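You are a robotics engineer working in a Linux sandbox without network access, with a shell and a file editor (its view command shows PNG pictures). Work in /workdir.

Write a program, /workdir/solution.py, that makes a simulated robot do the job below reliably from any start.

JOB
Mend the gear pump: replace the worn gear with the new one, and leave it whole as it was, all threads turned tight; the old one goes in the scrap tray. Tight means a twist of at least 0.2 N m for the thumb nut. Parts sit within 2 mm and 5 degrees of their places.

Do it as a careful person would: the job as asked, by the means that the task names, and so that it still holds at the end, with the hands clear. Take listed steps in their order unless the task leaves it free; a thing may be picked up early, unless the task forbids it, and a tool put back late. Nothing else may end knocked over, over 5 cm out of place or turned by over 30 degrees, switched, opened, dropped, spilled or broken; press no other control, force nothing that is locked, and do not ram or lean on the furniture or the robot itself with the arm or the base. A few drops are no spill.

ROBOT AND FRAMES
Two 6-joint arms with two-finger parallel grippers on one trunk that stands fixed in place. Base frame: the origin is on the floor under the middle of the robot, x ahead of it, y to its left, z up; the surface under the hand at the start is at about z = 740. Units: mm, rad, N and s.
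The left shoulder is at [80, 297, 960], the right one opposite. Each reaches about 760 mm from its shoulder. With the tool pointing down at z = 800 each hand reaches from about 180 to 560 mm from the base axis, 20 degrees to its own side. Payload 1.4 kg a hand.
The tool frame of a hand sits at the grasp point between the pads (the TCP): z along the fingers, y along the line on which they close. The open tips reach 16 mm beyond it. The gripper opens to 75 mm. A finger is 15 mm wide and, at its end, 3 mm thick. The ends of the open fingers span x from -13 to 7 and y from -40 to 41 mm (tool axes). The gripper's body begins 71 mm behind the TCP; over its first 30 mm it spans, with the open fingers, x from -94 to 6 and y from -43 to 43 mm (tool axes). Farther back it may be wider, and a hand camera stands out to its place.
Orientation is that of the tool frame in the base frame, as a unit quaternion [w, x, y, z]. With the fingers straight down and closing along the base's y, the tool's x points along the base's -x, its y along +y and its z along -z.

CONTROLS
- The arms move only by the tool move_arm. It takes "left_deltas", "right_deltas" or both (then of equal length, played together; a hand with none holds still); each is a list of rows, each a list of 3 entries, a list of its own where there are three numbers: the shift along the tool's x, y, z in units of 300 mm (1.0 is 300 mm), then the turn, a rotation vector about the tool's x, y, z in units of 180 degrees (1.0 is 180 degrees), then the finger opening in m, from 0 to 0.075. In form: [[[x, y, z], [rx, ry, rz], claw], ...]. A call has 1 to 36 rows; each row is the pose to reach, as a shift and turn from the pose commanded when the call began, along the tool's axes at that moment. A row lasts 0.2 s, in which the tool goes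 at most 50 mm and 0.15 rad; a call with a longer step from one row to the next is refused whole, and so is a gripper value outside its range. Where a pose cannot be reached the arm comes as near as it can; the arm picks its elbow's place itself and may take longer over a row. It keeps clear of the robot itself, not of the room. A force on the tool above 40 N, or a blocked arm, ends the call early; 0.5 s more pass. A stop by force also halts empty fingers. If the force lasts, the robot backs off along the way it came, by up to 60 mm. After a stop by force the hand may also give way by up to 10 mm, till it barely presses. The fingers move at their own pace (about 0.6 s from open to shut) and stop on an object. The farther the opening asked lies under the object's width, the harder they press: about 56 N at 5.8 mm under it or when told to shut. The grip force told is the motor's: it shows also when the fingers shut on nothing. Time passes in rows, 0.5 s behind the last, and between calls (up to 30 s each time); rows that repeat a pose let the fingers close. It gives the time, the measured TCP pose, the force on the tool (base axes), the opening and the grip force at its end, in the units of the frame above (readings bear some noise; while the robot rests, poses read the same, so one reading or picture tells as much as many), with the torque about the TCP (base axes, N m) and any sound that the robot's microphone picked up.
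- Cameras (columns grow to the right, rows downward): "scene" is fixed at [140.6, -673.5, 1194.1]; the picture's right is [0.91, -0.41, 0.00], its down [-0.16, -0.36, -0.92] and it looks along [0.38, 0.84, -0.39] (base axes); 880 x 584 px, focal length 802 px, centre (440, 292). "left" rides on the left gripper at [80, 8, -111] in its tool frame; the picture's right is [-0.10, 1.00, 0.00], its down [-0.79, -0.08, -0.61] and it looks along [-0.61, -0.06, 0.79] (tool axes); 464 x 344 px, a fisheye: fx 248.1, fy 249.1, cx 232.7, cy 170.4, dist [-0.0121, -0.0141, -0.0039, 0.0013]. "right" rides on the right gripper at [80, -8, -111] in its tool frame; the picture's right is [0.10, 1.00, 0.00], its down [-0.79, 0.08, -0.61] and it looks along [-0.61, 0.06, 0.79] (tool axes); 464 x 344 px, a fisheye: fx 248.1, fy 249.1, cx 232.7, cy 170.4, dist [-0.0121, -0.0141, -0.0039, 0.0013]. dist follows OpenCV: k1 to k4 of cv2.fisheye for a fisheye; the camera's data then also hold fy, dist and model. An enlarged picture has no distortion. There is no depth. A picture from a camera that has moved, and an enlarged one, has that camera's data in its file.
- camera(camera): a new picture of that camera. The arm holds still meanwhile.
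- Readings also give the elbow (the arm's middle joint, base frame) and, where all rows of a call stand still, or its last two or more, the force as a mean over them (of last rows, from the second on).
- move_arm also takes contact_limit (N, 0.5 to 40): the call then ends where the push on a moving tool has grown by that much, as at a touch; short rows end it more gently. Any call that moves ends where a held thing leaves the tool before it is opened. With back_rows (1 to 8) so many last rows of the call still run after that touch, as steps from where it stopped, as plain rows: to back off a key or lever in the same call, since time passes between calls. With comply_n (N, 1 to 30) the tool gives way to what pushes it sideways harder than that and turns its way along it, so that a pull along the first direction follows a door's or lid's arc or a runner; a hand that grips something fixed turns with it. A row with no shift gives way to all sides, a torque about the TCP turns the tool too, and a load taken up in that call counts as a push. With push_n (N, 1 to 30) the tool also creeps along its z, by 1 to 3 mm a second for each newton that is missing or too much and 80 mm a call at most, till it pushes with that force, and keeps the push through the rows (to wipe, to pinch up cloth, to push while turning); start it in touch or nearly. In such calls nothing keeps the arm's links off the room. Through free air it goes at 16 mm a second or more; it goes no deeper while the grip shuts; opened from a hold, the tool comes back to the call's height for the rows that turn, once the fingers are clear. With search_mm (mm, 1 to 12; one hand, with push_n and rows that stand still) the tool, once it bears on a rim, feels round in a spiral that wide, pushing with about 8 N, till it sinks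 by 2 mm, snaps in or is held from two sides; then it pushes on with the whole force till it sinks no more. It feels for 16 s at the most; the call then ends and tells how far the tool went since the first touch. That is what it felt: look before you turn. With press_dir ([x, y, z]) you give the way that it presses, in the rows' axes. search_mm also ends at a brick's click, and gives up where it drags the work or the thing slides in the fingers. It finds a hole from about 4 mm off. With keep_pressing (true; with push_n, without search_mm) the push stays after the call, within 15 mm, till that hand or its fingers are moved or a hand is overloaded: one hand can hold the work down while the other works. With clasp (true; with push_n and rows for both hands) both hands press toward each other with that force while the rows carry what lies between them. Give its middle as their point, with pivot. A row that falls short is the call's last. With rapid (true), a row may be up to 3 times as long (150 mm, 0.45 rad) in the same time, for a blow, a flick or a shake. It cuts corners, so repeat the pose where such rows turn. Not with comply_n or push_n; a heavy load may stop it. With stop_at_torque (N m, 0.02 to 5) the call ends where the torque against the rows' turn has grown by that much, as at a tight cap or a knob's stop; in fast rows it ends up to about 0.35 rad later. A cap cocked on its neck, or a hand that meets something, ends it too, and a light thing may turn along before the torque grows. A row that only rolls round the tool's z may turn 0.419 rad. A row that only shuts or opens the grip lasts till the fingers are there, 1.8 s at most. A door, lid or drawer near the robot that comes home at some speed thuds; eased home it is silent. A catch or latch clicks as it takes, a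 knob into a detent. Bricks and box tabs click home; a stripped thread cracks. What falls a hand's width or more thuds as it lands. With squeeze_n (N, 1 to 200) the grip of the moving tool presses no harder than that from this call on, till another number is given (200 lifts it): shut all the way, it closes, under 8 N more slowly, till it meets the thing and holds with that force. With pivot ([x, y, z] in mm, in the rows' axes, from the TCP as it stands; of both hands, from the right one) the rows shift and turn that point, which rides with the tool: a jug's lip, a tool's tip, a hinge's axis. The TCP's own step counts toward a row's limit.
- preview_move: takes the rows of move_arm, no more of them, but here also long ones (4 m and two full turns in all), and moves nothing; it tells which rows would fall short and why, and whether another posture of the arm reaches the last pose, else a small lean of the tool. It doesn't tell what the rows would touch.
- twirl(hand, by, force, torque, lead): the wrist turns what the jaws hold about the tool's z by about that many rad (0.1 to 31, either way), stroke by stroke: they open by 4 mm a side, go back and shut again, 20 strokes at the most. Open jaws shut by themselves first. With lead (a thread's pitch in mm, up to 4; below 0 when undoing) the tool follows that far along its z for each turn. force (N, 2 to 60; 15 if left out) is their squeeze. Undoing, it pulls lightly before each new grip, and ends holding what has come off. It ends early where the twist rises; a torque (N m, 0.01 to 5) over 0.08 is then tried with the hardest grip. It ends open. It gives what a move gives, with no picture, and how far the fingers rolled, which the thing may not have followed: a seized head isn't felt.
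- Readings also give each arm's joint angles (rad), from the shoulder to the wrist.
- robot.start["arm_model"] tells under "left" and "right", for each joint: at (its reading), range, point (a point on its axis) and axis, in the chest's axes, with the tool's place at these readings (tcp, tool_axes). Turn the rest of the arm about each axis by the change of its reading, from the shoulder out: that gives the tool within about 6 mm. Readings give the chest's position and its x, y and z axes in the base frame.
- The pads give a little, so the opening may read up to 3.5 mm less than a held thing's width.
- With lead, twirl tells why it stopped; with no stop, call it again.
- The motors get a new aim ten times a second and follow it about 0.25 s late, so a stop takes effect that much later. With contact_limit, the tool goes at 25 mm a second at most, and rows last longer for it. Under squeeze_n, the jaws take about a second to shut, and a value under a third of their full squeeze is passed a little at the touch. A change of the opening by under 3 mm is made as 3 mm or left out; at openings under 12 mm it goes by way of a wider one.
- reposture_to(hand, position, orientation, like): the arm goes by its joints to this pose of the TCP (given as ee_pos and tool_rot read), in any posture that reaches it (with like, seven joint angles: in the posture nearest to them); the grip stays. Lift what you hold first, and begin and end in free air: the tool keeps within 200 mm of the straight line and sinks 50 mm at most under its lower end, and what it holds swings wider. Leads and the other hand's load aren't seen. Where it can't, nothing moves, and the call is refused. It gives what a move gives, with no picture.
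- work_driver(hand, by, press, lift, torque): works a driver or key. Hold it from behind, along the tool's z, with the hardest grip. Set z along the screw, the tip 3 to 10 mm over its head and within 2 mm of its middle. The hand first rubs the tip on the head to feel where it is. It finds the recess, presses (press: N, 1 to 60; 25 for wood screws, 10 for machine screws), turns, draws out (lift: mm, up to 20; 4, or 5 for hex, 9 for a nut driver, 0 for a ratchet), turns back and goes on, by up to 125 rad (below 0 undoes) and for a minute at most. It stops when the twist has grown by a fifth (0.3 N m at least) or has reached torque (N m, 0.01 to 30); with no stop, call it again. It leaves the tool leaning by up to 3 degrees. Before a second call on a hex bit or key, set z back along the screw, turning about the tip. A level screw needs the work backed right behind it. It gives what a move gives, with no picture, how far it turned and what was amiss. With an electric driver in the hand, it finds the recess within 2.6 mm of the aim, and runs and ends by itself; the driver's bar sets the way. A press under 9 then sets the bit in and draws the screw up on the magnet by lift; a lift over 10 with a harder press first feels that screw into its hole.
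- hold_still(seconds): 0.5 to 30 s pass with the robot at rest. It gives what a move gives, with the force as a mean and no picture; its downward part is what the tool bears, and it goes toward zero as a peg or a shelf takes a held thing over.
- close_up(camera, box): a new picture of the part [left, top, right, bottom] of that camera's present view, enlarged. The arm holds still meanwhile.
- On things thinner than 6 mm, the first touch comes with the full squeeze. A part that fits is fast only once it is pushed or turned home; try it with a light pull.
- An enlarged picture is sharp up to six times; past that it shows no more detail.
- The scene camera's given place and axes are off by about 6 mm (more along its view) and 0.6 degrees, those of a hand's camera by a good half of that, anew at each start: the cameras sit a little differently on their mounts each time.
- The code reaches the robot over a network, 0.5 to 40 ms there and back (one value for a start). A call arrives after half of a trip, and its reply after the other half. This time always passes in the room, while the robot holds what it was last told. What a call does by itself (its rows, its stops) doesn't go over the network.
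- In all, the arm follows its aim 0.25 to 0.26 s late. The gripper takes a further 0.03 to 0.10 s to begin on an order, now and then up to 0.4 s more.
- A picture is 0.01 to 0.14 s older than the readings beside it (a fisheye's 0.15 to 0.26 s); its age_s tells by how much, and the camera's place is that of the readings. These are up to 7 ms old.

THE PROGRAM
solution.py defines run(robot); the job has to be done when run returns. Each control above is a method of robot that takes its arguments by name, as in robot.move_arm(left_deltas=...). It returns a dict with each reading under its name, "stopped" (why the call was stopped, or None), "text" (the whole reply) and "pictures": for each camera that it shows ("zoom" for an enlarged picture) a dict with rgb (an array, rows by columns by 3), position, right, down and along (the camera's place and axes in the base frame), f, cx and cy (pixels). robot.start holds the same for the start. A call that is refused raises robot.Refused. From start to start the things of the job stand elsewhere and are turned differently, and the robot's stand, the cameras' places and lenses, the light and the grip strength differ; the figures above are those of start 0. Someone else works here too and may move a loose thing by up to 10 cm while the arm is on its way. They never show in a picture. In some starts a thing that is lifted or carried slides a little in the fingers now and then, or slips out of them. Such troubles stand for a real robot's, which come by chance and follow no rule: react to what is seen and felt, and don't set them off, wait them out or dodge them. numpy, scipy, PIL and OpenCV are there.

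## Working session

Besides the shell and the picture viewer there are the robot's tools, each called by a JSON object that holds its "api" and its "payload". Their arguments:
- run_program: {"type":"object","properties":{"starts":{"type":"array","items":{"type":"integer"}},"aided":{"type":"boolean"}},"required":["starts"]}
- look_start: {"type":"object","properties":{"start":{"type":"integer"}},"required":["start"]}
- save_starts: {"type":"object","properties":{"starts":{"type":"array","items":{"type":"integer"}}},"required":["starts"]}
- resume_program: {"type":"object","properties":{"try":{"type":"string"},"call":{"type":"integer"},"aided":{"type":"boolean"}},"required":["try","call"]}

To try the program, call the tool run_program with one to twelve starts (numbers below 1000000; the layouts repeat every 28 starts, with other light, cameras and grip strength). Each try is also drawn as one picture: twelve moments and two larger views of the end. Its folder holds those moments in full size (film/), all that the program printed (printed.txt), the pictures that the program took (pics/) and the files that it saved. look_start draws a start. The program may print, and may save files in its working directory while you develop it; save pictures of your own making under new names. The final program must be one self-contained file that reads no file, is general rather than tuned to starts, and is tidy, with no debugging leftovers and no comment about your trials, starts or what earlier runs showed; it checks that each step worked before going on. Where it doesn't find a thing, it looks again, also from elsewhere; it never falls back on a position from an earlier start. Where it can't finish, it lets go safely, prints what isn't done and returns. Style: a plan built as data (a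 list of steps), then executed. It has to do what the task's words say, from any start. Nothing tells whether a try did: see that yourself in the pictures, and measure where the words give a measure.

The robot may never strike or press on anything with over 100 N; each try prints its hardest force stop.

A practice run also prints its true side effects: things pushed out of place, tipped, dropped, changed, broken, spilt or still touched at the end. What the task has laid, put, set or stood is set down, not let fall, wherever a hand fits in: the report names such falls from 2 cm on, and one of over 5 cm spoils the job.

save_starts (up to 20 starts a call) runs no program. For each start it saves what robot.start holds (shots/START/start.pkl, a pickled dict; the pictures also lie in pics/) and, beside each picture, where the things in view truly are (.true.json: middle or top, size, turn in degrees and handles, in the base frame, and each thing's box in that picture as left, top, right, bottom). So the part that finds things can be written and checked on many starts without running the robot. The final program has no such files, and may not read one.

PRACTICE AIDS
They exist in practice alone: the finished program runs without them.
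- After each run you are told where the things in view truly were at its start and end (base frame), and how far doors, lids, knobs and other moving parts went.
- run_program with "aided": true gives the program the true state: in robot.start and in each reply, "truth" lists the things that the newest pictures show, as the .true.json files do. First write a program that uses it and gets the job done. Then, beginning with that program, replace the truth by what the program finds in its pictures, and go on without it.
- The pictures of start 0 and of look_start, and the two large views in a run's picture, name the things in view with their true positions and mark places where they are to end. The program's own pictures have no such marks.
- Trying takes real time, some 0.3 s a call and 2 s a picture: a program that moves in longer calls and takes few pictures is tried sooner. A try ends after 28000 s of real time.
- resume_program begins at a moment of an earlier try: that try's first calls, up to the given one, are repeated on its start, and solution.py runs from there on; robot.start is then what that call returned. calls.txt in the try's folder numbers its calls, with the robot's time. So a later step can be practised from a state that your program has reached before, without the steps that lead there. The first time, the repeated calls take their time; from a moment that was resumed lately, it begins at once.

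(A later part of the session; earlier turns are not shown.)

```bash
cd /workdir/dev; sed -n 1,310p job.py
```

```text
# ---------------------------------------------------------------- seeing and carrying

Way = namedtuple("Way", "cost yaw pitch grip goal")
NO_WAY = Way(np.inf, 0, 0, None, None)
EASY_PITCH = np.radians(15)
VANTAGES = [(320, 120), (290, 320), (400, -30), (420, 200), (270, -100), (270, 450), (420, -200), (420, 380)]
LOOKOUTS = [((-50, 0, 150), 0, 15), ((-20, 70, 150), -1.3, 10), ((-20, -70, 150), 1.3, 10), ((60, 0, 180), 0, -5)]
SLOPE = 1.9
COARSE, FINE = (4, 2.5, 1.5, 1, 0.6, 0.35), (2, 1.2, 0.6, 0.35)


class Bench:
    """What is known of the things on the table, and the skills of finding, taking and placing them."""

    def __init__(self, robot):
        self.left, self.right = Arm(robot, "left"), Arm(robot, "right")
        self.pump, self.holder, self.tray = Thing("pump"), Thing("gear holder"), Thing("scrap tray")
        self.new_gear, self.worn_gear, self.sound_gear = Thing("new gear"), Thing("worn gear"), Thing("sound gear")
        self.plate, self.cover = Thing("wear plate", pose([0, 0, PLATE_SEAT])), Thing("cover", pose([0, 0, COVER_SEAT]))
        self.nuts = [Thing("thumb nut", pose([x, y, NUT_SEAT])) for x, y in STUDS]
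        self.things = [self.pump, self.holder, self.tray, self.new_gear, self.worn_gear, self.sound_gear,
                       self.plate, self.cover, *self.nuts]
        self.bare_votes, self.clutter = np.zeros((2, *CELLS.shape[:2]))
        self.zone = np.ones(CELLS.shape[:2], bool)
        self.update_pump()

    def update_pump(self):
        seated = [thing for thing in self.things if thing.seat is not None]
        self.pump.parts = [(HOUSING, pose())] + [(thing.shape, thing.seat) for thing in seated]
        if self.pump.frame is not None:
            for thing in seated:
                thing.frame, thing.lost = self.pump.frame @ thing.seat, False

    def standing(self, *but):
        """The things that rest at known places."""
        return [thing for thing in self.things if thing.frame is not None and not thing.lost
                and thing not in (self.left.held, self.right.held, *but)]

    def arm_for(self, point):
        return self.left if point[1] > -60 else self.right

    def blockers(self, arm, thing):
        """What may hide a thing from the arm's camera."""
        others = [other for other in self.standing(thing) if not (thing is self.pump and other.seat is not None)]
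        held = [(arm.held.shape, arm.tool @ arm.hold)] if arm.held else []
        return arm.fingers() + held + [(other.shape, other.frame) for other in others]

    def sight(self, arm, reach=10, view=None):
        """Corrects the arm from a close picture of its landmark; returns the picture if that worked."""
        mark = self.pump if arm is self.left else self.tray
        if view is None:
            arm.pause()
            view = arm.close_view(mark.cloud(mark.frame), reach)
        guesses = [mark.frame] + [arm.landmark @ upright((0, 0, 0), yaw) for yaw in (-0.08, 0.08) if reach > 20]
        fit = search([view], mark.parts, guesses, reach, (8, 8, 8, 4, 4, 4), self.blockers(arm, mark), 2,
                     widths=COARSE if reach > 10 else FINE)
        before = arm.tool; shot('sight', view, mark.parts, fit, self.blockers(arm, mark))  #DEV
        if fit.score < (0.4 if mark is self.pump else 0.5) or fit.count < 80:
            log(f'  sight FAILED {fit.score:.2f} {fit.count}')  #DEV
            return self.sight(arm, 25, view) if reach < 25 else None
        arm.anchor(fit)
        log(f'  sight {fit.score:.2f} {fit.count} corr', dd(difference(arm.tool, before)))  #DEV
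        mark.frame = arm.landmark
        self.update_pump()
        return view.seen_from(arm.tool @ arm.mount)

    def recognise(self, arm, thing, guesses, reach):
        """Takes a close picture around the guessed frames; if it shows the thing, notes where."""
        view = arm.close_view(np.vstack([thing.cloud(guess) for guess in guesses]), reach + 4)
        blockers, tilt = self.blockers(arm, thing), 1.5
        if arm.landmark is None:
            guesses, tilt = [raised(guess, rise) for guess in guesses for rise in (-16, 0, 16)], 4
        spread = (10, 10, 3, 8, 8, 10) if tilt_of(guesses[-1]) > 15 else (10, 10, 2 * tilt, tilt, tilt, 8)
        fit = search([view], thing.parts, guesses, reach, spread, blockers, max(1.5, reach / 14),
                     min(4 + len(guesses) // 8, 14), (2.5, 1.2, 0.6, 0.35) if thing.round else COARSE)
        whole = len(visible_edges(view, thing.parts, fit.frame, ())[0])
        least = 0.55 if thing.shape is NUT else 0.48 if thing.round or thing.lost else 0.4
        found = fit.score > least and fit.count > max(50, 0.55 * whole) and self.is_likely(arm, thing, fit.frame, [view], blockers)
        shot(thing.name, view, thing.parts, fit, blockers)  #DEV
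        log(f'  look {thing.name} {found} {fit.score:.2f} {fit.count}/{whole} at', fit.frame[:3, 3], f'tilt {tilt_of(fit.frame):.0f} yaw {np.degrees(yaw_of(fit.frame)):.0f}')  #DEV
        if found:
            thing.seen_at(fit.frame)
        return found

    def is_likely(self, arm, thing, frame, views, blockers):
        """Whether a loose part, fitted with this frame, has the right colour and stands where no other part does."""
        if not thing.kind.weight:
            return True
        centre = apply(frame, thing.shape.centre)
        taken = any(np.linalg.norm(other.middle - centre) < (0.6 * other.shape.radius if thing.round else 8)
                    for other in self.standing(thing) if other.kind.weight and other.round == thing.round)
        log(f'    colour {colour_share(views, arm.table_colour, thing, frame, blockers):.2f} taken {taken}')  #DEV
        return not taken and colour_share(views, arm.table_colour, thing, frame, blockers) > 0.5

    def may_be_unseen(self, arm, thing):
        """Whether a thing may still lie where it was, though the camera doesn't make it out there."""
        view, blockers = arm.close_view(thing.cloud(thing.frame), 10), self.blockers(arm, thing)
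        hidden = len(visible_edges(view, thing.parts, thing.frame, blockers)[0]) < 25
        return hidden or self.is_likely(arm, thing, thing.frame, [view], blockers)

    def look(self, arm, thing, reach=14):
        """Looks closely at a thing where it is thought to be."""
        if thing.seat is not None:
            return self.sight(arm) is not None
        if thing.astray:
            pump_seen = self.sight(arm) is not None
            return self.recognise(arm, thing, [thing.frame], 6) or (pump_seen and self.may_be_unseen(arm, thing))
        arm.pause()
        point = [*thing.middle[:2], TABLE]
        return ((not thing.lost and self.recognise(arm, thing, [thing.frame], reach))
                or self.recognise(arm, thing, list(thing.poses(point)), 25))

    def scan(self, arm, vantage, wanted):
        """Looks over the table from a high place, notes where it is bare, and looks for the lost things.

        Returns the places that looked likely.
        """
        self.travel(arm, arm.within_reach(tool_pose([*vantage, TABLE + 240], 0, np.radians(10))), 75)
        arm.pause()
        view = arm.wide_view()
        hand, hints = hand_clouds(arm.tool, arm.width), []
        hidden = hand + [thing.cloud(thing.frame) for thing in self.standing()]
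        table = table_colour(view, hidden)
        arm.table_colours.append(table)
        if arm.landmark is not None:
            tint = from_above(view, tints(view, table, hidden), 0)
            self.bare_votes += (tint[..., 3] > 0.9) * np.where(looks_bare(tint), 1, -0.7)
        for thing in wanted:
            if thing.lost:
                tint = tints(view, table, hand + [other.cloud(other.frame) for other in self.standing(self.tray)])
                for point in likely_places(view, tint, thing.kind, self.zone & (self.clutter < 45) & (self.room_to_roll() > -20)):
                    hints.append(point)
                    if self.recognise(arm, thing, list(thing.poses(point)), 20 + thing.shape.radius / 5):
                        break
        return hints

    def find(self, arm, thing):
        """Looks for a thing from one place after another: first near where it was last seen, at last with the other arm."""
        other, pump = self.left if arm is self.right else self.right, self.pump.frame[:3, 3]
        vantages = [(by, (x, y * by.sign)) for by in (arm, other) for x, y in VANTAGES]
        loose, fell, hints, circled = thing.kind.weight > 0, thing.astray, [], []
        thing.lost, thing.astray = True, False
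        if thing.frame is not None:
            vantages[:0] = [(arm, thing.middle[:2] + off) for off in ((-70, 0), (-110, 110), (-110, -110), (30, 0))]
            hints = [thing.middle] if fell else []
            if fell and np.linalg.norm((thing.middle - pump)[:2]) < 110:
                self.find_fallen(thing, pump)
        for by, vantage in vantages:
            if not thing.lost:
                break
            if loose:
                self.make_ready(by)
            hints = [point for point in hints + self.scan(by, vantage, [thing])[:1]
                     if all(np.linalg.norm((point - old)[:2]) > 40 for old in circled)]
            if fell and not thing.lost and self.gaps_to_others(thing, thing.cloud(thing.frame)).min() < 12:
                self.find_fallen(thing, thing.middle)
            elif loose and thing.lost and hints and len(circled) < 5:
                circled.append(hints[0])
                self.find_fallen(thing, hints[0])
        if loose and thing.lost:
            self.find_fallen(thing, pump)
        if thing.lost:
            raise Trouble(f"the {thing.name} was not found")
        self.clutter = np.minimum(self.clutter, SLOPE * np.maximum(self.room_beside([thing]) - 15, 0))

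    def find_fallen(self, thing, about, again=True):
        """Looks from several sides for a thing that may lie on or against something else."""
        about, views, clues = np.array([*about[:2], TABLE]), [], []
        arm = self.arm_for(about)
        self.make_ready(arm)
        box = box_points((-55, -80, 0), (55, 80, 70), (2, 2, 2)) * (1 if again else 0.4)
        for off, yaw, pitch in LOOKOUTS:
            self.travel(arm, arm.within_reach(tool_pose(about + off, yaw, np.radians(pitch))), 75)
            self.sight(arm)
            views.insert(0, arm.close_view(about + box + 20 * UP * (not again), 20 + thing.shape.radius))
            clues.insert(0, (self.colour_signs if thing.round else self.unexplained)(arm, views[0], thing))
        blockers = [(other.shape, other.frame) for other in self.standing(thing)]
        frames = (self.by_silhouette if thing.round else self.by_edges)(thing, about, views, clues)
        if thing.shape is GEAR and np.linalg.norm((about - self.pump.frame[:3, 3])[:2]) < 60:
            frames += [self.pump.frame @ upright([*bore, GEAR_SEAT + rise], yaw)
                       for bore in BORES for rise in (0, 10) for yaw in np.radians([0, 10, 20])]
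        fits = [align(views, thing.parts, frame, frame, (8, 8, 8, 10, 10, 10), blockers, FINE if thing.round else COARSE) for frame in frames]
        fits = (fit for fit in sorted(fits, key=lambda fit: -fit.score) if fit.score > 0.2 and fit.count > 100
                and self.is_open_table(apply(fit.frame, [thing.shape.centre]))[0]
                and self.may_rest(thing, fit.frame, np.zeros((1, 3)))[0] and self.is_likely(arm, thing, fit.frame, views, blockers))
        fit = next(fits, Fit(pose()))
        log(f'  fallen {thing.name} {fit.score:.2f} {fit.count} at', apply(fit.frame, thing.shape.centre), f'tilt {tilt_of(fit.frame):.0f}'); [shot(f'fallen{k}', v, thing.parts, fit, blockers) for k, v in enumerate(views)]  #DEV
        if fit.score > (0.3 if thing.round else 0.38):
            thing.seen_at(fit.frame)
            thing.astray = True
        if again and fit.score and (fit.score < 0.45 or np.linalg.norm((thing.middle - about)[:2]) > 60):
            self.find_fallen(thing, apply(fit.frame, thing.shape.centre), False)

    def colour_signs(self, arm, view, thing):
        """For each pixel: 1 if it has the lost thing's colour, -1 if not, and 0 where that tells nothing."""
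        alike = [other.cloud(other.frame) for other in self.standing(thing) if other.kind.tint is thing.kind.tint]
        alike += [apply(self.pump.frame, cap) for cap in PORT_CAPS if thing.kind.tint is BRASS]
        tint = tints(view, arm.table_colour, hand_clouds(arm.tool, arm.width) + alike)
        match = colour_match(tint * [0.6, 0.6, 1, 1, 1], thing.kind)
        return np.float32(np.maximum(2 * match - 1, tint[..., 4] - 1) * tint[..., 3])

    def unexplained(self, arm, view, thing):
        """A view in which only those edges count that may be the lost thing's."""
        tint = tints(view, arm.table_colour, hand_clouds(arm.tool, arm.width))
        weights = np.ones(tint.shape[:2])
        if thing.kind.tint is not GREY:
            weights = ndimage.maximum_filter(np.maximum(colour_match(tint, thing.kind), 0.65 * tint[..., 4]), 9)
        pixels = np.stack(np.meshgrid(np.arange(tint.shape[1]), np.arange(tint.shape[0])), -1)
        weights *= self.is_open_table(view.at_height(pixels, TABLE), 24)
        points, tangents = visible_edges(view, [(other.shape, other.frame) for other in self.standing(thing)], pose(), ())
        for start, end in zip(*(np.int32(view.project(points + way * tangents)) for way in (-1.7, 1.7))):
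            cv2.line(weights, start, end, 0.15, 3)
        return view.heeding(cv2.GaussianBlur(np.float32(weights * tint[..., 3]), (0, 0), 1.5))

    def is_open_table(self, points, margin=0):
        """Whether points lie over the table's work zone, clear of clutter and of its front edge."""
        free = np.float32(self.zone & (self.clutter < 10) & (self.room_to_roll() > -12))
        free = ndimage.minimum_filter(free, int(2 * margin / CELL) + 1)
        return ndimage.map_coordinates(free, ((points - CELLS[0, 0])[..., :2] / CELL).T, order=0, mode="nearest").T > 0

    def gaps_to_others(self, thing, points):
        """How far the points lie from the other things."""
        gaps = np.full(len(points), np.inf)
        for other in self.standing(thing):
            if np.linalg.norm(other.middle - points.mean(0)) < other.shape.radius + 200:
                gaps = np.minimum(gaps, other.shape.distance(apply(inverse(other.frame), points)))
        return gaps

    def may_rest(self, thing, frame, shifts):
        """At which shifts of frame the thing is borne by the table or another thing, and not inside either."""
        rim = thing.cloud(frame) + shifts[:, None]
        core = (rim + apply(frame, thing.shape.centre) + shifts[:, None]) / 2
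        inside = ~self.is_open_air(thing, core)
        gaps = self.gaps_to_others(thing, rim.reshape(-1, 3)).reshape(len(shifts), -1).min(1)
        lowest = rim[..., 2].min(1) - TABLE
        return (np.minimum(gaps, lowest) < 12) & (lowest > -8) & (inside.mean(1) < 0.3)

    def is_open_air(self, thing, points):
        return ~np.any([other.shape.contains(apply(inverse(other.frame), points)) for other in self.standing(thing)], 0)

    def by_silhouette(self, thing, about, views, signs):
        """Rough frames in which a round thing best covers its colour in all views."""
        points = about + box_points((-110, -130, 6), (110, 130, 96), (56, 66, 23))
        points = points[self.is_open_air(thing, points) & self.is_open_table(points)]
        placed, others = [], [(other.shape, inverse(other.frame)) for other in self.standing(thing)]
        for point in blobs(views, signs, points, thing.shape.radius):
            clear = [(view, sign) for view, sign in zip(views, signs)
                     if not any(shape.hides(apply(back, [point]), apply(back, view.eye))[0] for shape, back in others)]
            placed += silhouette_fits(*(zip(*clear) if len(clear) > 1 else (views, signs)), thing, point)
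        frames = [frame for score, frame in sorted(placed, key=lambda item: -item[0]) if score > 50]
        tilts = [round(tilt_of(frame)) for frame in frames]
        return [frame for rank, frame in enumerate(frames) if rank < 20 or tilts[:rank].count(tilts[rank]) < 2]

    def by_edges(self, thing, about, views, heeded):
        """Rough frames of a flat thing: places found in one view are followed along its rays in the others."""
        centre, frames = thing.shape.centre, []
        guesses = [pose(about + 45 * UP - axes @ centre, axes) for axes in thing.tumbles()]
        for first in heeded[:3]:
            placed = []
            starts = [(score * facing(first, frame), frame)
                      for guess in guesses for score, frame in best_shifts(first, thing.parts, guess, 120, (), 5, 80)]
            for _, frame in sorted(starts, key=lambda item: -item[0])[:250]:
                shifts = np.outer(np.arange(-48, 49, 3), unit(apply(frame, centre) - first.eye))
                scores = sum(shift_scores(view, thing.parts, frame, shifts, (), 5, 80) * facing(view, frame) for view in heeded)
                scores *= self.may_rest(thing, frame, shifts)
                placed.append((scores.max(), shifted(frame, shifts[scores.argmax()])))
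            frames += [frame for _, frame in sorted(placed, key=lambda item: -item[0])[:10]]
        return frames + [frame @ TURNED_OVER for frame in frames if thing is self.cover]

    def check_grip(self, arm, view=None):
        """Measures how the held thing sits in the fingers."""
        thing = arm.held
        if view is None:
            arm.pause()
            view = arm.close_view(thing.cloud(arm.tool @ arm.hold), 10)
        view, blockers = view.seen_from(arm.mount), fingers(arm.width)
        point = arm.hold[:3, :3].T @ (arm.lever - arm.hold[:3, 3])
        for tips, slides in (((0,), (0, 4)), (range(-30, 31, 6), (0, 5, 10))):
            guesses = [nudged(arm.hold, np.r_[0, 0, slide, 0, np.radians(tip), 0], point) for tip in tips for slide in slides]
            if thing.kind.shape is GEAR:
                guesses = [guess @ upright((0, 0, 0), yaw) for guess in guesses for yaw in np.radians([-10, 0, 10])]
            fit = search([view], thing.parts, guesses, 4 + len(tips) // 2, (3, 1.5, 3, 2, 5, 4), blockers, 1, 3 + len(tips) // 2, FINE)
            shot('held', view, thing.parts, fit, blockers)  #DEV
            log(f'  held {thing.name} {fit.score:.2f} {fit.count} moved', dd(difference(fit.frame, arm.hold)), f'tilt {tilt_of(arm.tool @ fit.frame):.1f} w {arm.width:.1f}')  #DEV
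            if fit.score > 0.5:
                change = difference(fit.frame, arm.hold)
                slight = np.linalg.norm(change[:3]) + 30 * np.linalg.norm(change[3:]) < 2.5
                arm.hold = displaced(arm.hold, change / 2) if slight and arm.hold_seen else fit.frame
                arm.hold_seen = True
                return

    def clearance(self, tool, opening, arm=None):
        """The least gap from the hand, with what the arm holds, to the table and the things on it."""
        own = hand_points(opening)
        points, margins = apply(tool, own), 0.07 * (16 - own[:, 2])
        if arm and arm.held:
            cloud = arm.held.cloud(tool @ arm.hold)
            points, margins = np.vstack([points, cloud]), np.r_[margins, np.zeros(len(cloud))]
        heights = ndimage.map_coordinates(self.clutter, ((points - CELLS[0, 0])[:, :2] / CELL).T, order=1, mode="nearest")
        gaps = points[:, 2] - TABLE - heights
        for thing in self.standing():
            if np.linalg.norm(thing.frame[:3, 3] - tool[:3, 3]) < thing.shape.radius + 200:
                gaps = np.minimum(gaps, thing.shape.distance(apply(inverse(thing.frame), points)))
        return (gaps - margins).min()

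    def room_beside(self, things):
        """How far each cell of the table lies from these things."""
        room = np.full(CELLS.shape[:2], np.inf)
```

```bash
cd /workdir/dev; sed -n 310,603p job.py; cat main.py
```

```text
        room = np.full(CELLS.shape[:2], np.inf)
        for thing in things:
            local = apply(inverse(upright(thing.middle, yaw_of(thing.face_up))), CELLS)[..., :2]
            half = thing.shape.radius * 0.8 if thing.round else thing.shape.box[1, :2] + 20 * (thing is self.pump)
            room = np.minimum(room, np.linalg.norm(np.maximum(np.abs(local) - half, 0), axis=-1))
        return room

    def room_to_roll(self):
        """How far each cell lies from the table's front edge."""
        rows = np.mean((self.bare_votes > 0) & self.zone, 1)
        return CELLS[..., 0] - CELLS[np.argmax(rows > rows.max() / 2), 0, 0]

    def note_clutter(self):
        """Takes all else that stands beside and behind the pump for a steep hill, to be kept clear of."""
        other = (self.bare_votes < 0) & (self.room_beside(self.standing()) > 20) & (CELLS[..., 0] > self.pump.frame[0, 3])
        other = cv2.morphologyEx(other.astype(np.uint8), cv2.MORPH_CLOSE, np.ones((7, 7), np.uint8))
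        self.clutter = np.minimum(SLOPE * CELL * np.maximum(ndimage.distance_transform_edt(other) - 2, 0), 200)

    def park(self, arm):
        if not arm.parked:
            self.travel(arm, tool_pose([270, 380 * arm.sign, TABLE + 240], 0, EASY_PITCH), 75)
            arm.parked = True

    def travel(self, arm, target, opening=None):
        """Goes to target over what lies on the way; a held thing is carried no higher than it has to be."""
        other = self.right if arm is self.left else self.left
        if target[1, 3] * arm.sign < 370:
            self.park(other)
        arm.parked, start = False, arm.aim
        width, gap = opening or arm.width, 14 if arm.held else 24
        way = [start, *arm.way(start, target, 20)]
        heights = np.array([frame[2, 3] for frame in way])
        levels = np.full(len(way), heights.min()) if arm.held else heights.copy()
        for index, frame in enumerate(way):
            while levels[index] < TABLE + 240:
                lack = gap - self.clearance(raised(frame, levels[index] - heights[index]), width, arm)
                if lack <= 0:
                    break
                levels[index] += max(lack, 3)
        apart = np.abs(np.subtract.outer(range(len(way)), range(len(way))))
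        levels[[0, -1]] = np.maximum(levels, heights)[[0, -1]]
        levels = (levels - (24 if arm.held else 6) * np.maximum(apart - 1, 0)).max(1)
        way = [arm.within_reach(raised(frame, rise), 2) for frame, rise in zip(way, levels - heights)]
        if levels[0] > heights[0] + 1:
            arm.move(way[0], pace=12)
        arm.move(*way[1:], target, opening=opening, pace=32)

    def strain(self, arm, thing, tool, hover):
        """How awkward it is to have the hand at a thing in this pose; infinite if it can't be had."""
        slack = min(arm.slack(tool), arm.slack(raised(tool, hover))) - 2 * thing.kind.weight
        gap = self.clearance(tool, thing.opening()) if slack > 1 else -1
        if gap < 0 or self.clearance(raised(tool, 10), thing.opening()) < 0:
            return np.inf
        pitch = -np.arcsin(np.clip(tool[2, 0], -1, 1))
        sideways = arm.heading(tool) - arm.bearing(tool[:3, 3])
        return 12 / slack + 2 / (gap + 1) + 0.2 * sideways ** 2 + 3 * (pitch - np.radians(10)) ** 2

    def grasps(self, arm, thing, pitches=range(-35, 50, 5)):
        """For each grip that there is room for, the best first: the ways in which the arm can take a thing, the easiest first."""
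        for thing.grip in thing.grips():
            found = {}
            for pitch in np.radians(pitches):
                for yaw in np.radians(range(0, 360, 15)):
                    tool = thing.grasp(yaw, pitch)
                    key = (round(arm.heading(tool), 3), pitch)
                    if key not in found:
                        failures = sum(np.linalg.norm(difference(tool, old)[3:]) < 0.3 for old in thing.failed_grasps)
                        found[key] = Way(self.strain(arm, thing, tool, 35) + 2 * failures, *key, thing.grip, None)
            if any(way.cost < np.inf for way in found.values()):
                yield sorted(way for way in found.values() if way.cost < np.inf)

    def best_goal(self, arm, thing, hold, place, frame):
        """The easiest pose of the tool that has the thing, held so, at its place."""
        best, back = (np.inf, None), inverse(hold)
        if tilt_of(frame) > 150:
            frame = frame @ back @ pose(axes=turn([0, 0.6, 0])) @ hold
        for spin in np.radians(range(0, 360, 15 if place.period < np.pi else 360)):
            goal = place.frame_for(thing, upright((0, 0, 0), spin) @ frame) @ back
            best = min(best, (self.strain(arm, thing, goal, place.hover), goal), key=lambda item: item[0])
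        return best

    def best_way(self, arm, thing, place, grasps):
        best, tried = NO_WAY, set()
        was_lost, thing.lost = thing.lost, True
        for way in grasps:
            key = way.pitch if thing.round and tilt_of(thing.frame) < 15 else way
            if way.cost < best.cost and key not in tried:
                tried.add(key)
                thing.grip = way.grip
                hold = inverse(thing.grasp(way.yaw, way.pitch)) @ thing.frame
                cost, goal = self.best_goal(arm, thing, hold, place, thing.frame)
                if way.cost + cost < best.cost:
                    best = way._replace(cost=way.cost + cost, goal=goal)
        thing.lost = was_lost
        return best

    def free_spots(self, thing, arms, count=4):
        """Bare places with room for a thing, in easy reach of the arms and near the pump."""
        room = ndimage.distance_transform_edt(np.pad((self.bare_votes > 0) & self.zone, 1))[1:-1, 1:-1] * CELL
        room = np.minimum(room, self.room_beside(self.standing(thing)))
        need = thing.shape.radius + (30 if thing.shape is GEAR else 18)
        near = self.pump.frame[:3, 3] + [-70, 150 if arms == {self.left} else -150, 0]
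        cost = np.linalg.norm(CELLS - near, axis=-1) + 12 * np.maximum(need - room, 0)
        for arm in arms:
            cost += 3 * np.maximum(np.abs(np.linalg.norm((CELLS - arm.base)[..., :2], axis=-1) - 360) - 60, 0)
        if thing.round:
            cost += 1.5 * np.maximum(130 - self.room_to_roll(), 0)
        cost[room < need - 16] = np.inf
        spots = []
        while len(spots) < count and cost.min() < np.inf:
            spots.append(CELLS.reshape(-1, 3)[cost.argmin()])
            cost[np.linalg.norm(CELLS - spots[-1], axis=-1) < 50] = np.inf
        return spots

    def take(self, arm, thing, way):
        """Closes the hand on a thing after a look from just above it, and takes over its weight."""
        thing.grip = way.grip
        opening = thing.opening()
        roomy = self.clearance(thing.grasp(way.yaw, way.pitch, 20), 75) > 4
        self.travel(arm, thing.grasp(way.yaw, way.pitch, 40), 75 if roomy else opening)
        thing.failed_grasps.append(thing.grasp(way.yaw, way.pitch))
        for rise in (20, 0):
            before = thing.frame
            if not self.look(arm, thing, 26 if rise else 10):
                thing.lost = thing.seat is None
                raise Trouble(f"the {thing.name} was not seen where it had been")
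            moved = np.linalg.norm(thing.middle - apply(before, thing.shape.centre))
            if moved > (35 if rise else 12) or thing.frame[:3, 2] @ before[:3, 2] < 0.9:
                raise Trouble(f"the {thing.name} has moved")
            if not rise:
                arm.settle(thing.grasp(way.yaw, way.pitch, 18), opening=opening, within=2.5, height=4)
            arm.settle(thing.grasp(way.yaw, way.pitch, rise), pace=8, within=1.2 if not rise else 3, height=1 if not rise else 4)
        if arm.tool[2, 3] > arm.aim[2, 3] + 8:
            arm.relax()
            thing.astray = thing.seat is None
            raise Trouble(f"the hand can't get down to the {thing.name}")
        self.close_on(arm, thing)
        self.lift(arm)
        thing.failed_grasps, thing.pulls = [], []

    def close_on(self, arm, thing):
        height, width = thing.grip.height, thing.grip.width
        arm.grip(0)
        log(f'  closed on {thing.name} w {arm.width:.1f} F', arm.force, arm.torque)  #DEV
        if not width - 4 < arm.width < width + 3:
            arm.grip(thing.opening())
            thing.astray = thing.seat is None
            raise Trouble(f"the fingers missed the {thing.name}")
        hold = inverse(arm.tool) @ thing.frame
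        arm.lever = apply(hold, [0, 0, height]) * [1, 0, 1]
        arm.hold = shifted(hold, arm.lever - apply(hold, [0, 0, height]))
        arm.held, arm.held_width, arm.hold_seen = thing, arm.width, False

    def lift(self, arm):
        """Raises the held thing clear of its seat or of the table."""
        thing, start = arm.held, arm.tool
        arm.t0 = _R[0].t  #DEV
        arm.goal = arm.read
        arm.exert(*np.outer([0.5, 1], thing.kind.weight * UP))
        for rise in (16, 24, 32):
            arm.move(raised(start, rise), pace=4)
            log('  lifted', dd(difference(arm.tool, start)), arm.force)  #DEV
            if arm.tool[2, 3] > start[2, 3] + 5:
                break
        else:
            self.let_go(arm)
            raise Trouble(f"the {thing.name} did not come up")
        arm.settle(raised(start, 12 + (thing.kind.entry + 4 if thing.seat is not None or thing.astray else 8)), pace=4, within=3, height=4)
        thing.seat, thing.astray = None, False
        self.update_pump()

    def let_go(self, arm):
        thing = arm.held
        arm.relax()
        thing.frame, arm.held = arm.tool @ arm.hold, None
        arm.grip(arm.width + thing.grip.play)
        self.update_pump()

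    def goal_at(self, arm, place, rough):
        return place.frame_for(arm.held, rough @ arm.hold) @ inverse(arm.hold)

    def set_down(self, arm, spot, rough):
        """Lowers the held thing till the top bears it, and lets go."""
        thing = arm.held
        self.travel(arm, raised(self.goal_at(arm, spot, rough), 22))
        self.check_grip(arm)
        goal = self.goal_at(arm, spot, rough)
        arm.settle(raised(goal, 7), within=2.5, pace=8)
        arm.move(goal, pace=3)
        arm.exert(*np.outer(np.linspace(thing.kind.weight, -1.2, 4)[1:], UP))
        log('  down', dd(difference(arm.tool, goal)), arm.force)  #DEV
        if arm.tool[2, 3] > goal[2, 3] + 12:
            self.bare_votes[np.linalg.norm((CELLS - spot.point)[..., :2], axis=-1) < thing.shape.radius] = -1
            arm.exert(thing.kind.weight * UP)
            raise Trouble(f"something lies where the {thing.name} was to go")
        self.let_go(arm)
        thing.frame = spot.frame_for(thing, thing.frame)
        if spot.tilt in thing.kind.topples:
            thing.lost = True
            arm.move(arm.within_reach(arm.aim @ pose([0, 0, -70])), pace=8)

    def put_aside(self, arm):
        thing, frame = arm.held, arm.tool @ arm.hold
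        for tilt in sorted(thing.kind.rests + thing.kind.topples, key=lambda tilt: abs(tilt - tilt_of(frame))):
            for spot in (Spot(point + 5 * UP * (tilt in thing.kind.topples), tilt) for point in self.free_spots(thing, {arm}, 8)):
                cost, goal = self.best_goal(arm, thing, arm.hold, spot, frame)
                if cost < 9:
                    return self.set_down(arm, spot, goal)
        raise Trouble(f"there is no free place for the {thing.name}")

    def make_ready(self, arm):
        """Before the right arm works it takes its bearings from the tray, which may have been moved."""
        if arm is self.right and (arm.parked or arm.landmark is None):
            arm.forget()
            self.find(arm, self.tray)
            arm.set_landmark(self.tray.frame)
            views = [self.sight(arm, 14)]
            for off, yaw in (((-90, 50, 170), -0.5), ((-70, -40, 150), 0.5)):
                self.travel(arm, arm.within_reach(tool_pose(self.tray.frame[:3, 3] + off, yaw, EASY_PITCH)), 75)
                views.append(self.sight(arm, 14))
            if views.count(None) > 1:
                arm.forget()
                raise Trouble("the scrap tray was not seen well")

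    def pass_on(self, thing, arm):
        """Moves a thing to a free place within the arm's reach, as near upright as one grasp allows; tells if it could."""
        tilt, options = tilt_of(thing.frame), []
        rests = [rest for rest in thing.kind.rests + thing.kind.topples if rest < tilt + 10]
        for carrier in (self.left, self.right) if thing.seat is None else (self.left,):
            spots = [Spot(point + 5 * UP * (rest in thing.kind.topples), rest) for rest in rests
                     for point in self.free_spots(thing, {carrier, arm} if rest < 150 else {self.left, self.right})]
            for grasps in itertools.islice(self.grasps(carrier, thing), 6):
                ways = [self.best_way(carrier, thing, spot, grasps) for spot in spots]
                options += [(way.cost + spot.tilt / 8 + 3 * (carrier is not arm), carrier, spot, way) for spot, way in zip(spots, ways)]
                if any(way is not NO_WAY for way in ways):
                    break
        cost, carrier, spot, way = min(options, key=lambda option: option[0], default=(np.inf, 0, 0, 0))
        if cost == np.inf:
            return False
        log(f'  relay {thing.name} by {carrier.side} to', spot.point, spot.tilt, f'cost {way.cost:.2f}', np.degrees([way.yaw, way.pitch]), tuple(way.grip)[1:], 'goal pitch', -np.degrees(np.arcsin(way.goal[2, 0])).round())  #DEV
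        self.make_ready(carrier)
        self.take(carrier, thing, way)
        self.set_down(carrier, spot, way.goal)
        self.travel(carrier, carrier.within_reach(tool_pose(spot.point + 110 * UP, carrier.bearing(spot.point), EASY_PITCH)), 75)
        if not self.look(carrier, thing):
            self.find(carrier, thing)
        return True

    def drag_clear(self, arm, thing):
        """Draws a thing that the fingers can't get round towards the open, with their shut tips on its top."""
        self.make_ready(arm)
        cloud, column = thing.cloud(thing.frame), thing.middle + np.outer(np.arange(60), UP)
        top = max(column[thing.shape.contains(apply(inverse(thing.frame), column))], key=UP.dot, default=thing.middle + 6 * UP)

        def drawback(pull):
            room = sum(self.gaps_to_others(thing, cloud + share * pull + 4 * UP).clip(None, 12).mean() for share in (0.2, 0.5, 1))
            tried = sum(unit(pull) @ unit(old) > 0.6 for old in thing.pulls)
            return 10 * tried + abs(np.linalg.norm((top + pull - arm.base)[:2]) - 360) / 200 - room

        pull = min(np.c_[arc(0, 0, 35), np.zeros(36)], key=drawback)
        thing.pulls.append(pull)
        thing.lost = True
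        tools = [tool_pose(top, yaw, pitch, 16) for yaw in np.radians(range(0, 360, 15)) for pitch in np.radians(range(-20, 45, 10))]
        room, tool = max(((min(min(arm.slack(shifted(tool, shift)) - 5, self.clearance(shifted(tool, shift), 0))
                               for shift in (0 * UP, pull, 30 * UP)), tool) for tool in tools), key=lambda item: item[0])
        log('  drag', top, pull, room, np.degrees(arm.heading(tool)), tool[2, :3])  #DEV
        thing.lost = False
        if room > 0:
            self.travel(arm, raised(tool, 30), 0)
            self.sight(arm)
            arm.settle(raised(tool, 15), within=2, height=3)
            arm.settle(raised(tool, 4), pace=4)
            arm.move(tool, pace=3)
            arm.exert(*np.outer([-2, -4, -6], UP))
            arm.move(shifted(tool, pull - 6 * UP), pace=3)
            log('  dragged', dd(difference(arm.tool, tool)), arm.force)  #DEV
            arm.relax()
            thing.frame, thing.astray = shifted(thing.frame, pull), True
            thing.failed_grasps.clear()

    def bring_near(self, arm, thing, place, pitches=range(-35, 50, 5)):
        """Sets a thing upright and passes it on by way of the table, till the arm can take it to place."""
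        for count in range(7):
            grasps = next(self.grasps(arm, thing, pitches), []) if tilt_of(thing.frame) < 15 else []
            way = self.best_way(arm, thing, place, grasps)
            log(f'  direct {thing.name} cost {way.cost:.2f}', np.degrees([way.yaw, way.pitch]))  #DEV
            if way.cost < 3 + 2 * count or not self.pass_on(thing, arm):
                break
        else:
            way = NO_WAY
        if way is NO_WAY:
            self.drag_clear(self.arm_for(thing.middle), thing)
            raise Trouble(f"neither arm can bring the {thing.name} to its place")
        return way

TRIES = 8


def carry_out(job, robot, label, action, *args):
    """Tries a step of the plan till it has worked; tells if it did."""
    for _ in range(TRIES):
        try:
            job.recover()
            action(job, *args)
            return True
        except (Trouble, robot.Refused, ValueError, cv2.error) as trouble:
            log('TROUBLE', trouble); isinstance(trouble, Trouble) or log(__import__('traceback').format_exc())  #DEV
            print(f"While trying to {label}: {trouble}.")
    return False


def leave_off(job, robot):
    for action in (job.empty_hands, job.empty_hands, job.clear_hands):
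        try:
            action()
        except (Trouble, robot.Refused) as trouble:
            print(f"While leaving off: {trouble}.")


def run(robot):
    robot = Counting(robot)  #DEV
    job = Job(robot)
    for index, step in enumerate(PLAN):
        mark(job, index); log('STEP', index, step[0], 'call', _R[0].n, 't', _R[0].t)  #DEV
        if not carry_out(job, robot, *step):
            leave_off(job, robot)
            print("Not done:", "; ".join(step[0] for step in PLAN[index:]))
            return
    print("The pump is mended, and the worn gear is in the scrap tray.")
```

```bash
cd /workdir/dev; cat arm.py
```

```text
# ---------------------------------------------------------------- arms

class Trouble(Exception):
    """Something did not go as planned."""


def tool_pose(point, yaw, pitch=0.0, depth=0.0):
    """The tool pointing down at a point, depth beyond its TCP, with the wrist tipped by pitch to its camera's side."""
    axes = turn([0, 0, yaw]) @ turn([0, -pitch, 0]) @ np.diag([-1.0, 1.0, -1.0])
    return pose(point - depth * axes[:, 2], axes)


def difference(to, since):
    return np.r_[to[:3, 3] - since[:3, 3], turn_vector(to[:3, :3] @ since[:3, :3].T)]


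def displaced(frame, change):
    return pose(frame[:3, 3] + change[:3], turn(change[3:]) @ frame[:3, :3])


def nearest_on(way, frame):
    """The pose on a way of poses that is nearest to frame."""
    weights, poses = np.array([1, 1, 1, 60, 60, 60]) ** 2, []
    for start, end in zip(way, way[1:]):
        step = difference(end, start)
        share = (difference(frame, start) * weights) @ step / ((step * weights) @ step + 1e-9)
        poses.append(displaced(start, np.clip(share, 0, 1) * step))
    return min(poses, key=lambda item: difference(frame, item) ** 2 @ weights)


class Arm:
    """One arm. Its motors' readings are off from the true pose; sights of a landmark correct them.

    The error has lasting offsets and a passing play, each of the six joints and of the place, and
    three entries for the landmark's own place and yaw. The joints are springs: the command leads the
    goal by as much as the effort (a force at the held thing) asks for, and by a trim against friction.
    """

    OFFSETS = np.r_[np.radians([0.7, 1.0, 1.2, 2.5, 2.0, 4.0]), 4.0, 4.0, 5.0]
    PLAY = np.r_[np.radians([0.15, 0.1, 0.15, 0.4, 0.3, 0.3]), 0.5, 0.5, 0.5]
    STIFFNESS = np.array([80, 80, 80, 40, 10, 10]) * 1e3

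    def __init__(self, robot, side):
        self.robot, self.side = robot, side
        self.sign = 1 if side == "left" else -1
        self.base = np.array([60.0, 300.0 * self.sign, robot.start["chest position"][2]])
        right, along = unit([-0.098 * self.sign, 0.9952, 0]), unit([-0.6093, -0.06 * self.sign, 0.7907])
        self.mount = pose([80.5, 8 * self.sign, -110.5], np.c_[right, np.cross(along, right), along])
        self.lens = robot.start["pictures"][side]
        self.take_readings(robot.start)
        self.command = self.goal = self.read
        self.opening = min(self.width, 75.0)
        self.trim, self.effort, self.lever = np.zeros(6), np.zeros(3), np.zeros(3)
        self.held = self.held_width = self.hold = self.landmark = None
        self.table_colours, self.border = [], np.inf
        self.parked = self.hold_seen = False
        self.error = np.zeros(21)
        self.doubt = np.diag(np.r_[self.OFFSETS, self.PLAY, 0, 0, 0] ** 2)
        self.last_sight = self.read
        self.learn(self.sensitivity(self.read, self.read[:3, 3]), np.zeros(6), np.diag([6.0, 6, 6, 9, 9, 9]) ** 2)
        self.first_doubt = self.doubt

    def take_readings(self, reply):
        w, *xyz = reply[self.side + "_tool_rot"]
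        self.read = pose(reply[self.side + "_ee_pos"], Rotation.from_quat([*xyz, w]).as_matrix())
        self.force = np.array(reply[self.side + "_force"], float)
        self.torque = np.array(reply[self.side + "_torque"], float)
        self.width = float(reply[self.side + "_gripper_width"])
        self.joints = list(reply[self.side + "_joint angles"])

    def links(self, read):
        """Axes and points of the joints at a pose, and how far (mm) it lies within the arm's limits and its border in y."""
        x, _, z = read[:3, :3].T
        wrist = read[:3, 3] - 44 * x - 166.4 * z
        out = unit((wrist - self.base) * [1, 1, 0])
        across = cross(UP, out)
        swing = unit(cross(z, across))
        pitch = wrist - 74 * cross(across, swing)
        shoulder = self.base + 20 * out
        span = np.linalg.norm(pitch - shoulder)
        slope = np.arctan2((pitch - shoulder) @ UP, (pitch - shoulder) @ out)
        slope += np.arccos(np.clip((264 ** 2 + span ** 2 - 252.3 ** 2) / (2 * 264 * span), -1, 1))
        elbow = shoulder + 264 * (np.cos(slope) * out + np.sin(slope) * UP)
        bend = np.arctan2(cross(pitch - elbow, wrist - pitch) @ across, (pitch - elbow) @ (wrist - pitch)) - 0.24
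        roll = np.arctan2(cross(x, -swing) @ z, -x @ swing)
        hand = read[1, 3] + max(0, 60 * x[1] - 111 * z[1], -65 * x[1] - 75 * z[1])
        slack = min(516.3 - span, span - 150, (1.45 - abs(bend + self.error[3])) * 150, (2.059 - abs(roll)) * 100,
                    self.border - 55 - max(hand, wrist[1], pitch[1]))
        axes, points = [UP, across, across, across, swing, z], [self.base, shoulder, elbow, pitch, wrist, wrist]
        return np.array(axes), np.array(points), slack

    def sensitivity(self, read, point):
        axes, points, _ = self.links(read)
        slopes = np.hstack([np.vstack([np.cross(axes, point - points).T, axes.T]), np.eye(6, 3)])
        return np.hstack([slopes, slopes, np.zeros((6, 3))])

    def true_for(self, read):
        return displaced(read, self.sensitivity(read, read[:3, 3]) @ self.error)

    def read_for(self, true):
        read = true
        for _ in range(3):
            read = displaced(true, -self.sensitivity(read, read[:3, 3]) @ self.error)
        return read

    @property
    def tool(self):
        return self.true_for(self.read)

    @property
    def aim(self):
        return self.true_for(self.goal)

    @property
    def table_colour(self):
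        return np.median(self.table_colours, 0)

    def slack(self, true):
        return self.links(self.read_for(true))[2]

    def bearing(self, point):
        return np.arctan2(point[1] - self.base[1], point[0] - self.base[0])

    def heading(self, frame):
        """The hand's yaw, counted within the range of its wrist."""
        middle = self.bearing(frame[:3, 3])
        return middle + wrap(np.arctan2(-frame[0, 1], frame[1, 1]) - middle)

    def within_reach(self, true, margin=5):
        """The pose itself or, if the arm can't take it, one that is nearer and, if need be, less turned."""
        inward, sideways = unit((self.base - true[:3, 3]) * [1, 1, 0]), self.heading(true) - self.bearing(true[:3, 3])
        best = (-np.inf, true)
        for share, step in itertools.product((0, 0.5, 1), range(0, 300, 6)):
            near = displaced(true, np.r_[inward * step, 0, 0, -share * sideways])
            best = max(best, (self.slack(near), near), key=lambda item: item[0])
            if best[0] > margin:
                break
        return best[1]

    def learn(self, slopes, miss, noise):
        moved = difference(self.read, self.last_sight)
        kept = np.exp(-(np.linalg.norm(moved[:3]) + 200 * np.linalg.norm(moved[3:])) / 400 - 0.15)
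        fade = np.r_[np.ones(9), np.full(9, kept), np.ones(3)]
        self.doubt = self.doubt * np.outer(fade, fade) + np.diag(np.r_[np.zeros(9), self.PLAY ** 2, 0, 0, 0] * (1 - fade ** 2))
        miss = miss + slopes @ (self.error * (1 - fade))
        gain = self.doubt @ slopes.T @ np.linalg.inv(slopes @ self.doubt @ slopes.T + noise)
        self.error = self.error * fade + gain @ miss
        self.doubt = self.doubt - gain @ slopes @ self.doubt
        self.last_sight = self.read

    def forget(self):
        """Drops the landmark and all that its sights have told."""
        self.landmark, self.error, self.doubt = None, np.zeros(21), self.first_doubt.copy()

    def set_landmark(self, frame):
        self.landmark = upright([*frame[:2, 3], TABLE], yaw_of(frame))
        self.doubt[18:, :] = self.doubt[:, 18:] = 0
        self.doubt[18:, 18:] = np.diag([40.0, 40.0, 0.3]) ** 2

    def anchor(self, fit):
        """Corrects the arm, and the landmark's place, from a fit of the landmark."""
        point = apply(fit.frame, fit.centre)
        miss = np.r_[apply(self.landmark, fit.centre) - point, difference(self.landmark, fit.frame)[3:]]
        noise = np.linalg.inv(fit.information + np.eye(6) * 1e-3) + np.diag(np.r_[0.1, 0.1, 0.15, [0.002] * 3] ** 2)
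        slopes = self.sensitivity(self.read, point)
        slopes[[0, 1, 5], [18, 19, 20]] = -1
        self.learn(slopes, miss, noise)
        x, y, yaw = self.error[18:]
        self.landmark = nudged(self.landmark, np.array([x, y, 0, 0, 0, yaw]), fit.centre)
        self.error[18:] = 0

    def command_for(self, goal):
        slopes = self.sensitivity(goal, goal[:3, 3])[:, :6]
        wrench = np.r_[self.effort, cross(goal[:3, :3] @ self.lever, self.effort)]
        return displaced(goal, self.trim + slopes @ (slopes.T @ wrench / self.STIFFNESS))

    def send(self, commands, opening=None, **options):
        """Plays poses of the motors, one a row; returns why they were cut short, if they were."""
        self.opening = self.opening if opening is None else float(np.clip(opening, 0, 75))
        poses = [self.command]
        for command in commands:
            start, step = poses[-1], difference(command, poses[-1])
            count = int(max(np.linalg.norm(step[:3]) / 48, np.linalg.norm(step[3:]) / 0.148)) + 1
            poses += [displaced(start, step * (k + 1) / count) for k in range(count)]
        for first in range(1, len(poses), 36):
            way = poses[first - 1:first + 36]
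            steps = [inverse(way[0]) @ command for command in way[1:]]
            rows = [[list(step[:3, 3] / 300), list(turn_vector(step[:3, :3]) / np.pi), self.opening / 1000] for step in steps]
            reply = self.robot.move_arm(**{self.side + "_deltas": rows}, **options)
            self.take_readings(reply)
            self.command = way[-1]
            if reply["stopped"] or "approached as far as" in reply["text"] or "ound" in reply["text"]: log('   STOP', self.side, short(reply)[:400])  #DEV
            if reply["stopped"] or "approached as far as" in reply["text"]:
                self.command = self.goal = self.read
                if "the commanded pose is now the measured one" not in reply["text"]:
                    self.take_up_command(nearest_on(way, self.read))
                if reply["stopped"] and "torque grew" not in reply["stopped"]:
                    self.pause(1)
                    raise Trouble(f"the {self.side} arm {reply['stopped']}")
                self.check_hold()
                return reply["stopped"] or "out of reach"
        self.check_hold()
        return None

    def take_up_command(self, guess):
        """After rows that fell short it isn't told what the motors now aim at: this gives them a known aim nearby."""
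        inward = unit((self.base - self.read[:3, 3]) * [1, 1, 0])
        for command in (shifted(self.read, inward * step) for step in (0, 3, 10)):
            x, y, z, w = Rotation.from_matrix(command[:3, :3]).as_quat()
            with contextlib.suppress(self.robot.Refused):
                self.take_readings(self.robot.reposture_to(
                    hand=self.side, position=list(command[:3, 3]), orientation=[w, x, y, z], like=self.joints))
                self.command = self.goal = command
                return
        log('   RESYNC REFUSED')  #DEV
        self.command = guess

    def check_hold(self):
        if self.held and self.width < self.held_width - 5:
            thing, self.held = self.held, None
            log('   SLIP', thing.name, 'at', (self.tool @ self.hold)[:3, 3], 'since', round(_R[0].t - getattr(self, 't0', 0), 1), 'from', thing.frame[:3, 3], 'call', _R[0].n)  #DEV
            thing.frame, thing.lost, thing.astray = self.tool @ self.hold, True, True
            self.relax()
            raise Trouble(f"the {thing.name} slipped out of the fingers")

    def way(self, start, end, pace=30, depth=0, swing=0.14):
        """True poses, a row apart, that take the point at depth along a straight line."""
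        points = [apply(frame, [0, 0, depth]) for frame in (start, end)]
        yaws = [self.heading(frame) for frame in (start, end)]
        tips = [turn([0, 0, -yaw]) @ frame[:3, :3] for yaw, frame in zip(yaws, (start, end))]
        tipping = turn_vector(tips[1] @ tips[0].T)
        angle = np.hypot(yaws[1] - yaws[0], np.linalg.norm(tipping))
        count = int(np.ceil(max(np.linalg.norm(points[1] - points[0]) / pace, angle / swing, 1e-3)))
        poses = []
        for share in np.arange(1, count + 1) / count:
            axes = turn([0, 0, yaws[0] + share * (yaws[1] - yaws[0])]) @ turn(share * tipping) @ tips[0]
            poses.append(pose(points[0] + share * (points[1] - points[0]) - depth * axes[:, 2], axes))
        return poses

    def move(self, *targets, opening=None, pace=30, depth=0, swing=0.14, **options):
        poses = [self.aim]
        for target in targets:
            poses += self.way(poses[-1], target, pace, depth, swing)
        commands = [self.command_for(self.read_for(frame)) for frame in poses[1:]]
        self.goal = self.read_for(poses[-1])
        return self.send(commands + commands[-1:], opening, **options)

    def settle(self, *targets, within=1.5, height=2.0, tries=5, **options):
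        """Moves through free air and works off what sag and friction leave of the way."""
        stopped, trim, miss = self.move(*targets, **options), self.trim, np.full(6, np.inf)
        for count in range(tries + 1):
            before, miss = miss, difference(self.goal, self.read)
            near = max(np.linalg.norm(miss[:2]), np.linalg.norm(miss[3:]) * 50) < within and abs(miss[2]) < height
            blocked = miss[2] < -8 and abs(miss[2] - before[2]) < 1
            if stopped or near or blocked or count == tries:
                break
            self.trim = self.trim + 0.7 * miss
            self.trim /= max(1, np.linalg.norm(self.trim[:3]) / 22, np.linalg.norm(self.trim[3:]) / 0.08)
            stopped = self.send([self.command_for(self.goal)])
        log('    settle', count, near, dd(miss), 'trim', dd(self.trim))  #DEV
        if not stopped and not near and np.linalg.norm(miss[:3]) > 4.5:
            self.trim = trim
            stopped = self.send([self.command_for(self.goal)])
        return stopped

    def exert(self, *efforts):
        """Changes the force that the hand exerts, a row for each value, without changing its goal."""
        commands = []
        for self.effort in np.array(efforts, float):
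            commands.append(self.command_for(self.goal))
        return self.send(commands)

    def relax(self):
        """Takes the place where the hand has got to for its goal, so that it doesn't jump when it lets go."""
        self.goal = self.read
        self.exert(np.zeros(3))

    def pause(self, seconds=0.5):
        self.take_readings(self.robot.hold_still(seconds=seconds))
        self.check_hold()

    def grip(self, opening):
        return self.send([self.command_for(self.goal)], opening)

    def wide_view(self):
        return View(self.robot.camera(camera=self.side)["pictures"][self.side], self.tool @ self.mount)

    def close_view(self, points, margin):
        """An enlarged picture of some points in the room, with a margin (mm) about them."""
        place = self.tool @ self.mount
        lens = View(self.lens, place)
        pixels, border = lens.project(points), margin * lens.scale(points.mean(0))
        size = np.array(lens.rgb.shape[1::-1])
        low = np.clip(pixels.min(0) - border, 0, size - 40)
        high = np.clip(pixels.max(0) + border, low + 40, size)
        return View(self.robot.close_up(camera=self.side, box=[*map(int, low), *map(int, high)])["pictures"]["zoom"], place)

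    def fingers(self):
        return [(shape, self.tool @ place) for shape, place in fingers(self.width)]

    def calibrate(self):
        """Finds how the camera sits on its mount from the open fingertips; tells if both were seen well."""
        view = self.close_view(apply(self.tool, OPEN_TIPS.points), 14)
        guesses = [pose([0, 0, depth]) for depth in range(-16, 17, 4)]
        fit = search([view.seen_from(self.mount)], [(OPEN_TIPS, pose())], guesses, 18, [6, 6, 6, 0.2, 0.2, 0.2], step=1, tries=14)
        if fit.score > 0.75:
            self.mount = inverse(fit.frame) @ self.mount
        log('calibrate', self.side, round(fit.score, 2), self.mount[:3, 3])  #DEV
        return fit.score > 0.75
```

```bash
cd /workdir/runs/056_start172; ls | head; grep -n 'STEP\|TROUBLE\|STOP' log.txt | cut -c1-220 | head -80
```

```text
calls.txt
film
film.png
log.txt
map.png
o
pics
printed.txt
solution.py
state0.pkl
3:STEP 0 get the hands ready call 0 t 0
7:STEP 1 find the pump call 6 t 9.6
16:STEP 2 find the new gear, the tray and free places call 25 t 42.9
22:STEP 3 stand the new gear up within reach call 41 t 63.2
43:STEP 4 take off thumb nut 1 call 71 t 103.4
110:STEP 5 take off thumb nut 2 call 187 t 316.1
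156:STEP 6 take off thumb nut 3 call 252 t 488.4
164:TROUBLE the fingers missed the thumb nut
228:   STOP left stops so far: 1 | stopped in row 16 (left hand): the arm was blocked; the commanded pose is now the measured one
229:TROUBLE the left arm stopped in row 16 (left hand): the arm was blocked; the commanded pose is now the measured one
234:STEP 7 take off thumb nut 4 call 391 t 727.5
328:STEP 8 take off the cover call 534 t 965.9
344:STEP 9 take off the wear plate call 566 t 1003.1
355:TROUBLE the wear plate slipped out of the fingers
372:TROUBLE the wear plate was not seen where it had been
408:STEP 10 tell the worn gear from the sound one call 650 t 1187.2
413:STEP 11 take out the worn gear call 653 t 1192.3
429:STEP 12 put the worn gear in the scrap tray call 681 t 1223.0
452:STEP 13 fit the new gear call 724 t 1278.4
498:STEP 14 put the wear plate back call 803 t 1359.3
559:STEP 15 put the cover back call 899 t 1470.4
573:TROUBLE the cover slipped out of the fingers
633:   STOP left stops so far: 2 | stopped in row 1 (left hand): the arm was blocked; the commanded pose is now the measured one
634:TROUBLE the left arm stopped in row 1 (left hand): the arm was blocked; the commanded pose is now the measured one
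894:TROUBLE the cover does not go into its place
973:STEP 16 screw on thumb nut 1 call 1596 t 2179.9
1055:   STOP left stops so far: 2 | stopped in row 14 (left hand): the torque grew by the amount asked; the commanded pose is now the measured one
1058:STEP 17 screw on thumb nut 3 call 1742 t 2424.5
1130:   STOP left stops so far: 2 | stopped in row 15 (left hand): the torque grew by the amount asked; the commanded pose is now the measured one
1133:STEP 18 screw on thumb nut 2 call 1852 t 2646.6
1187:   STOP left stops so far: 2 | stopped in row 23 (left hand): the torque grew by the amount asked; the commanded pose is now the measured one
1190:STEP 19 screw on thumb nut 4 call 1932 t 2836.4
1232:TROUBLE the fingers missed the thumb nut
1325:   STOP left stops so far: 2 | stopped in row 3 (left hand): the torque grew by the amount asked; the commanded pose is now the measured one
1328:STEP 20 tighten thumb nut 1 call 2161 t 3163.7
1342:STEP 21 tighten thumb nut 3 call 2179 t 3182.2
1354:STEP 22 tighten thumb nut 2 call 2194 t 3198.3
1370:STEP 23 tighten thumb nut 4 call 2214 t 3218.2
1380:STEP 24 take the hands clear call 2228 t 3233.0
```

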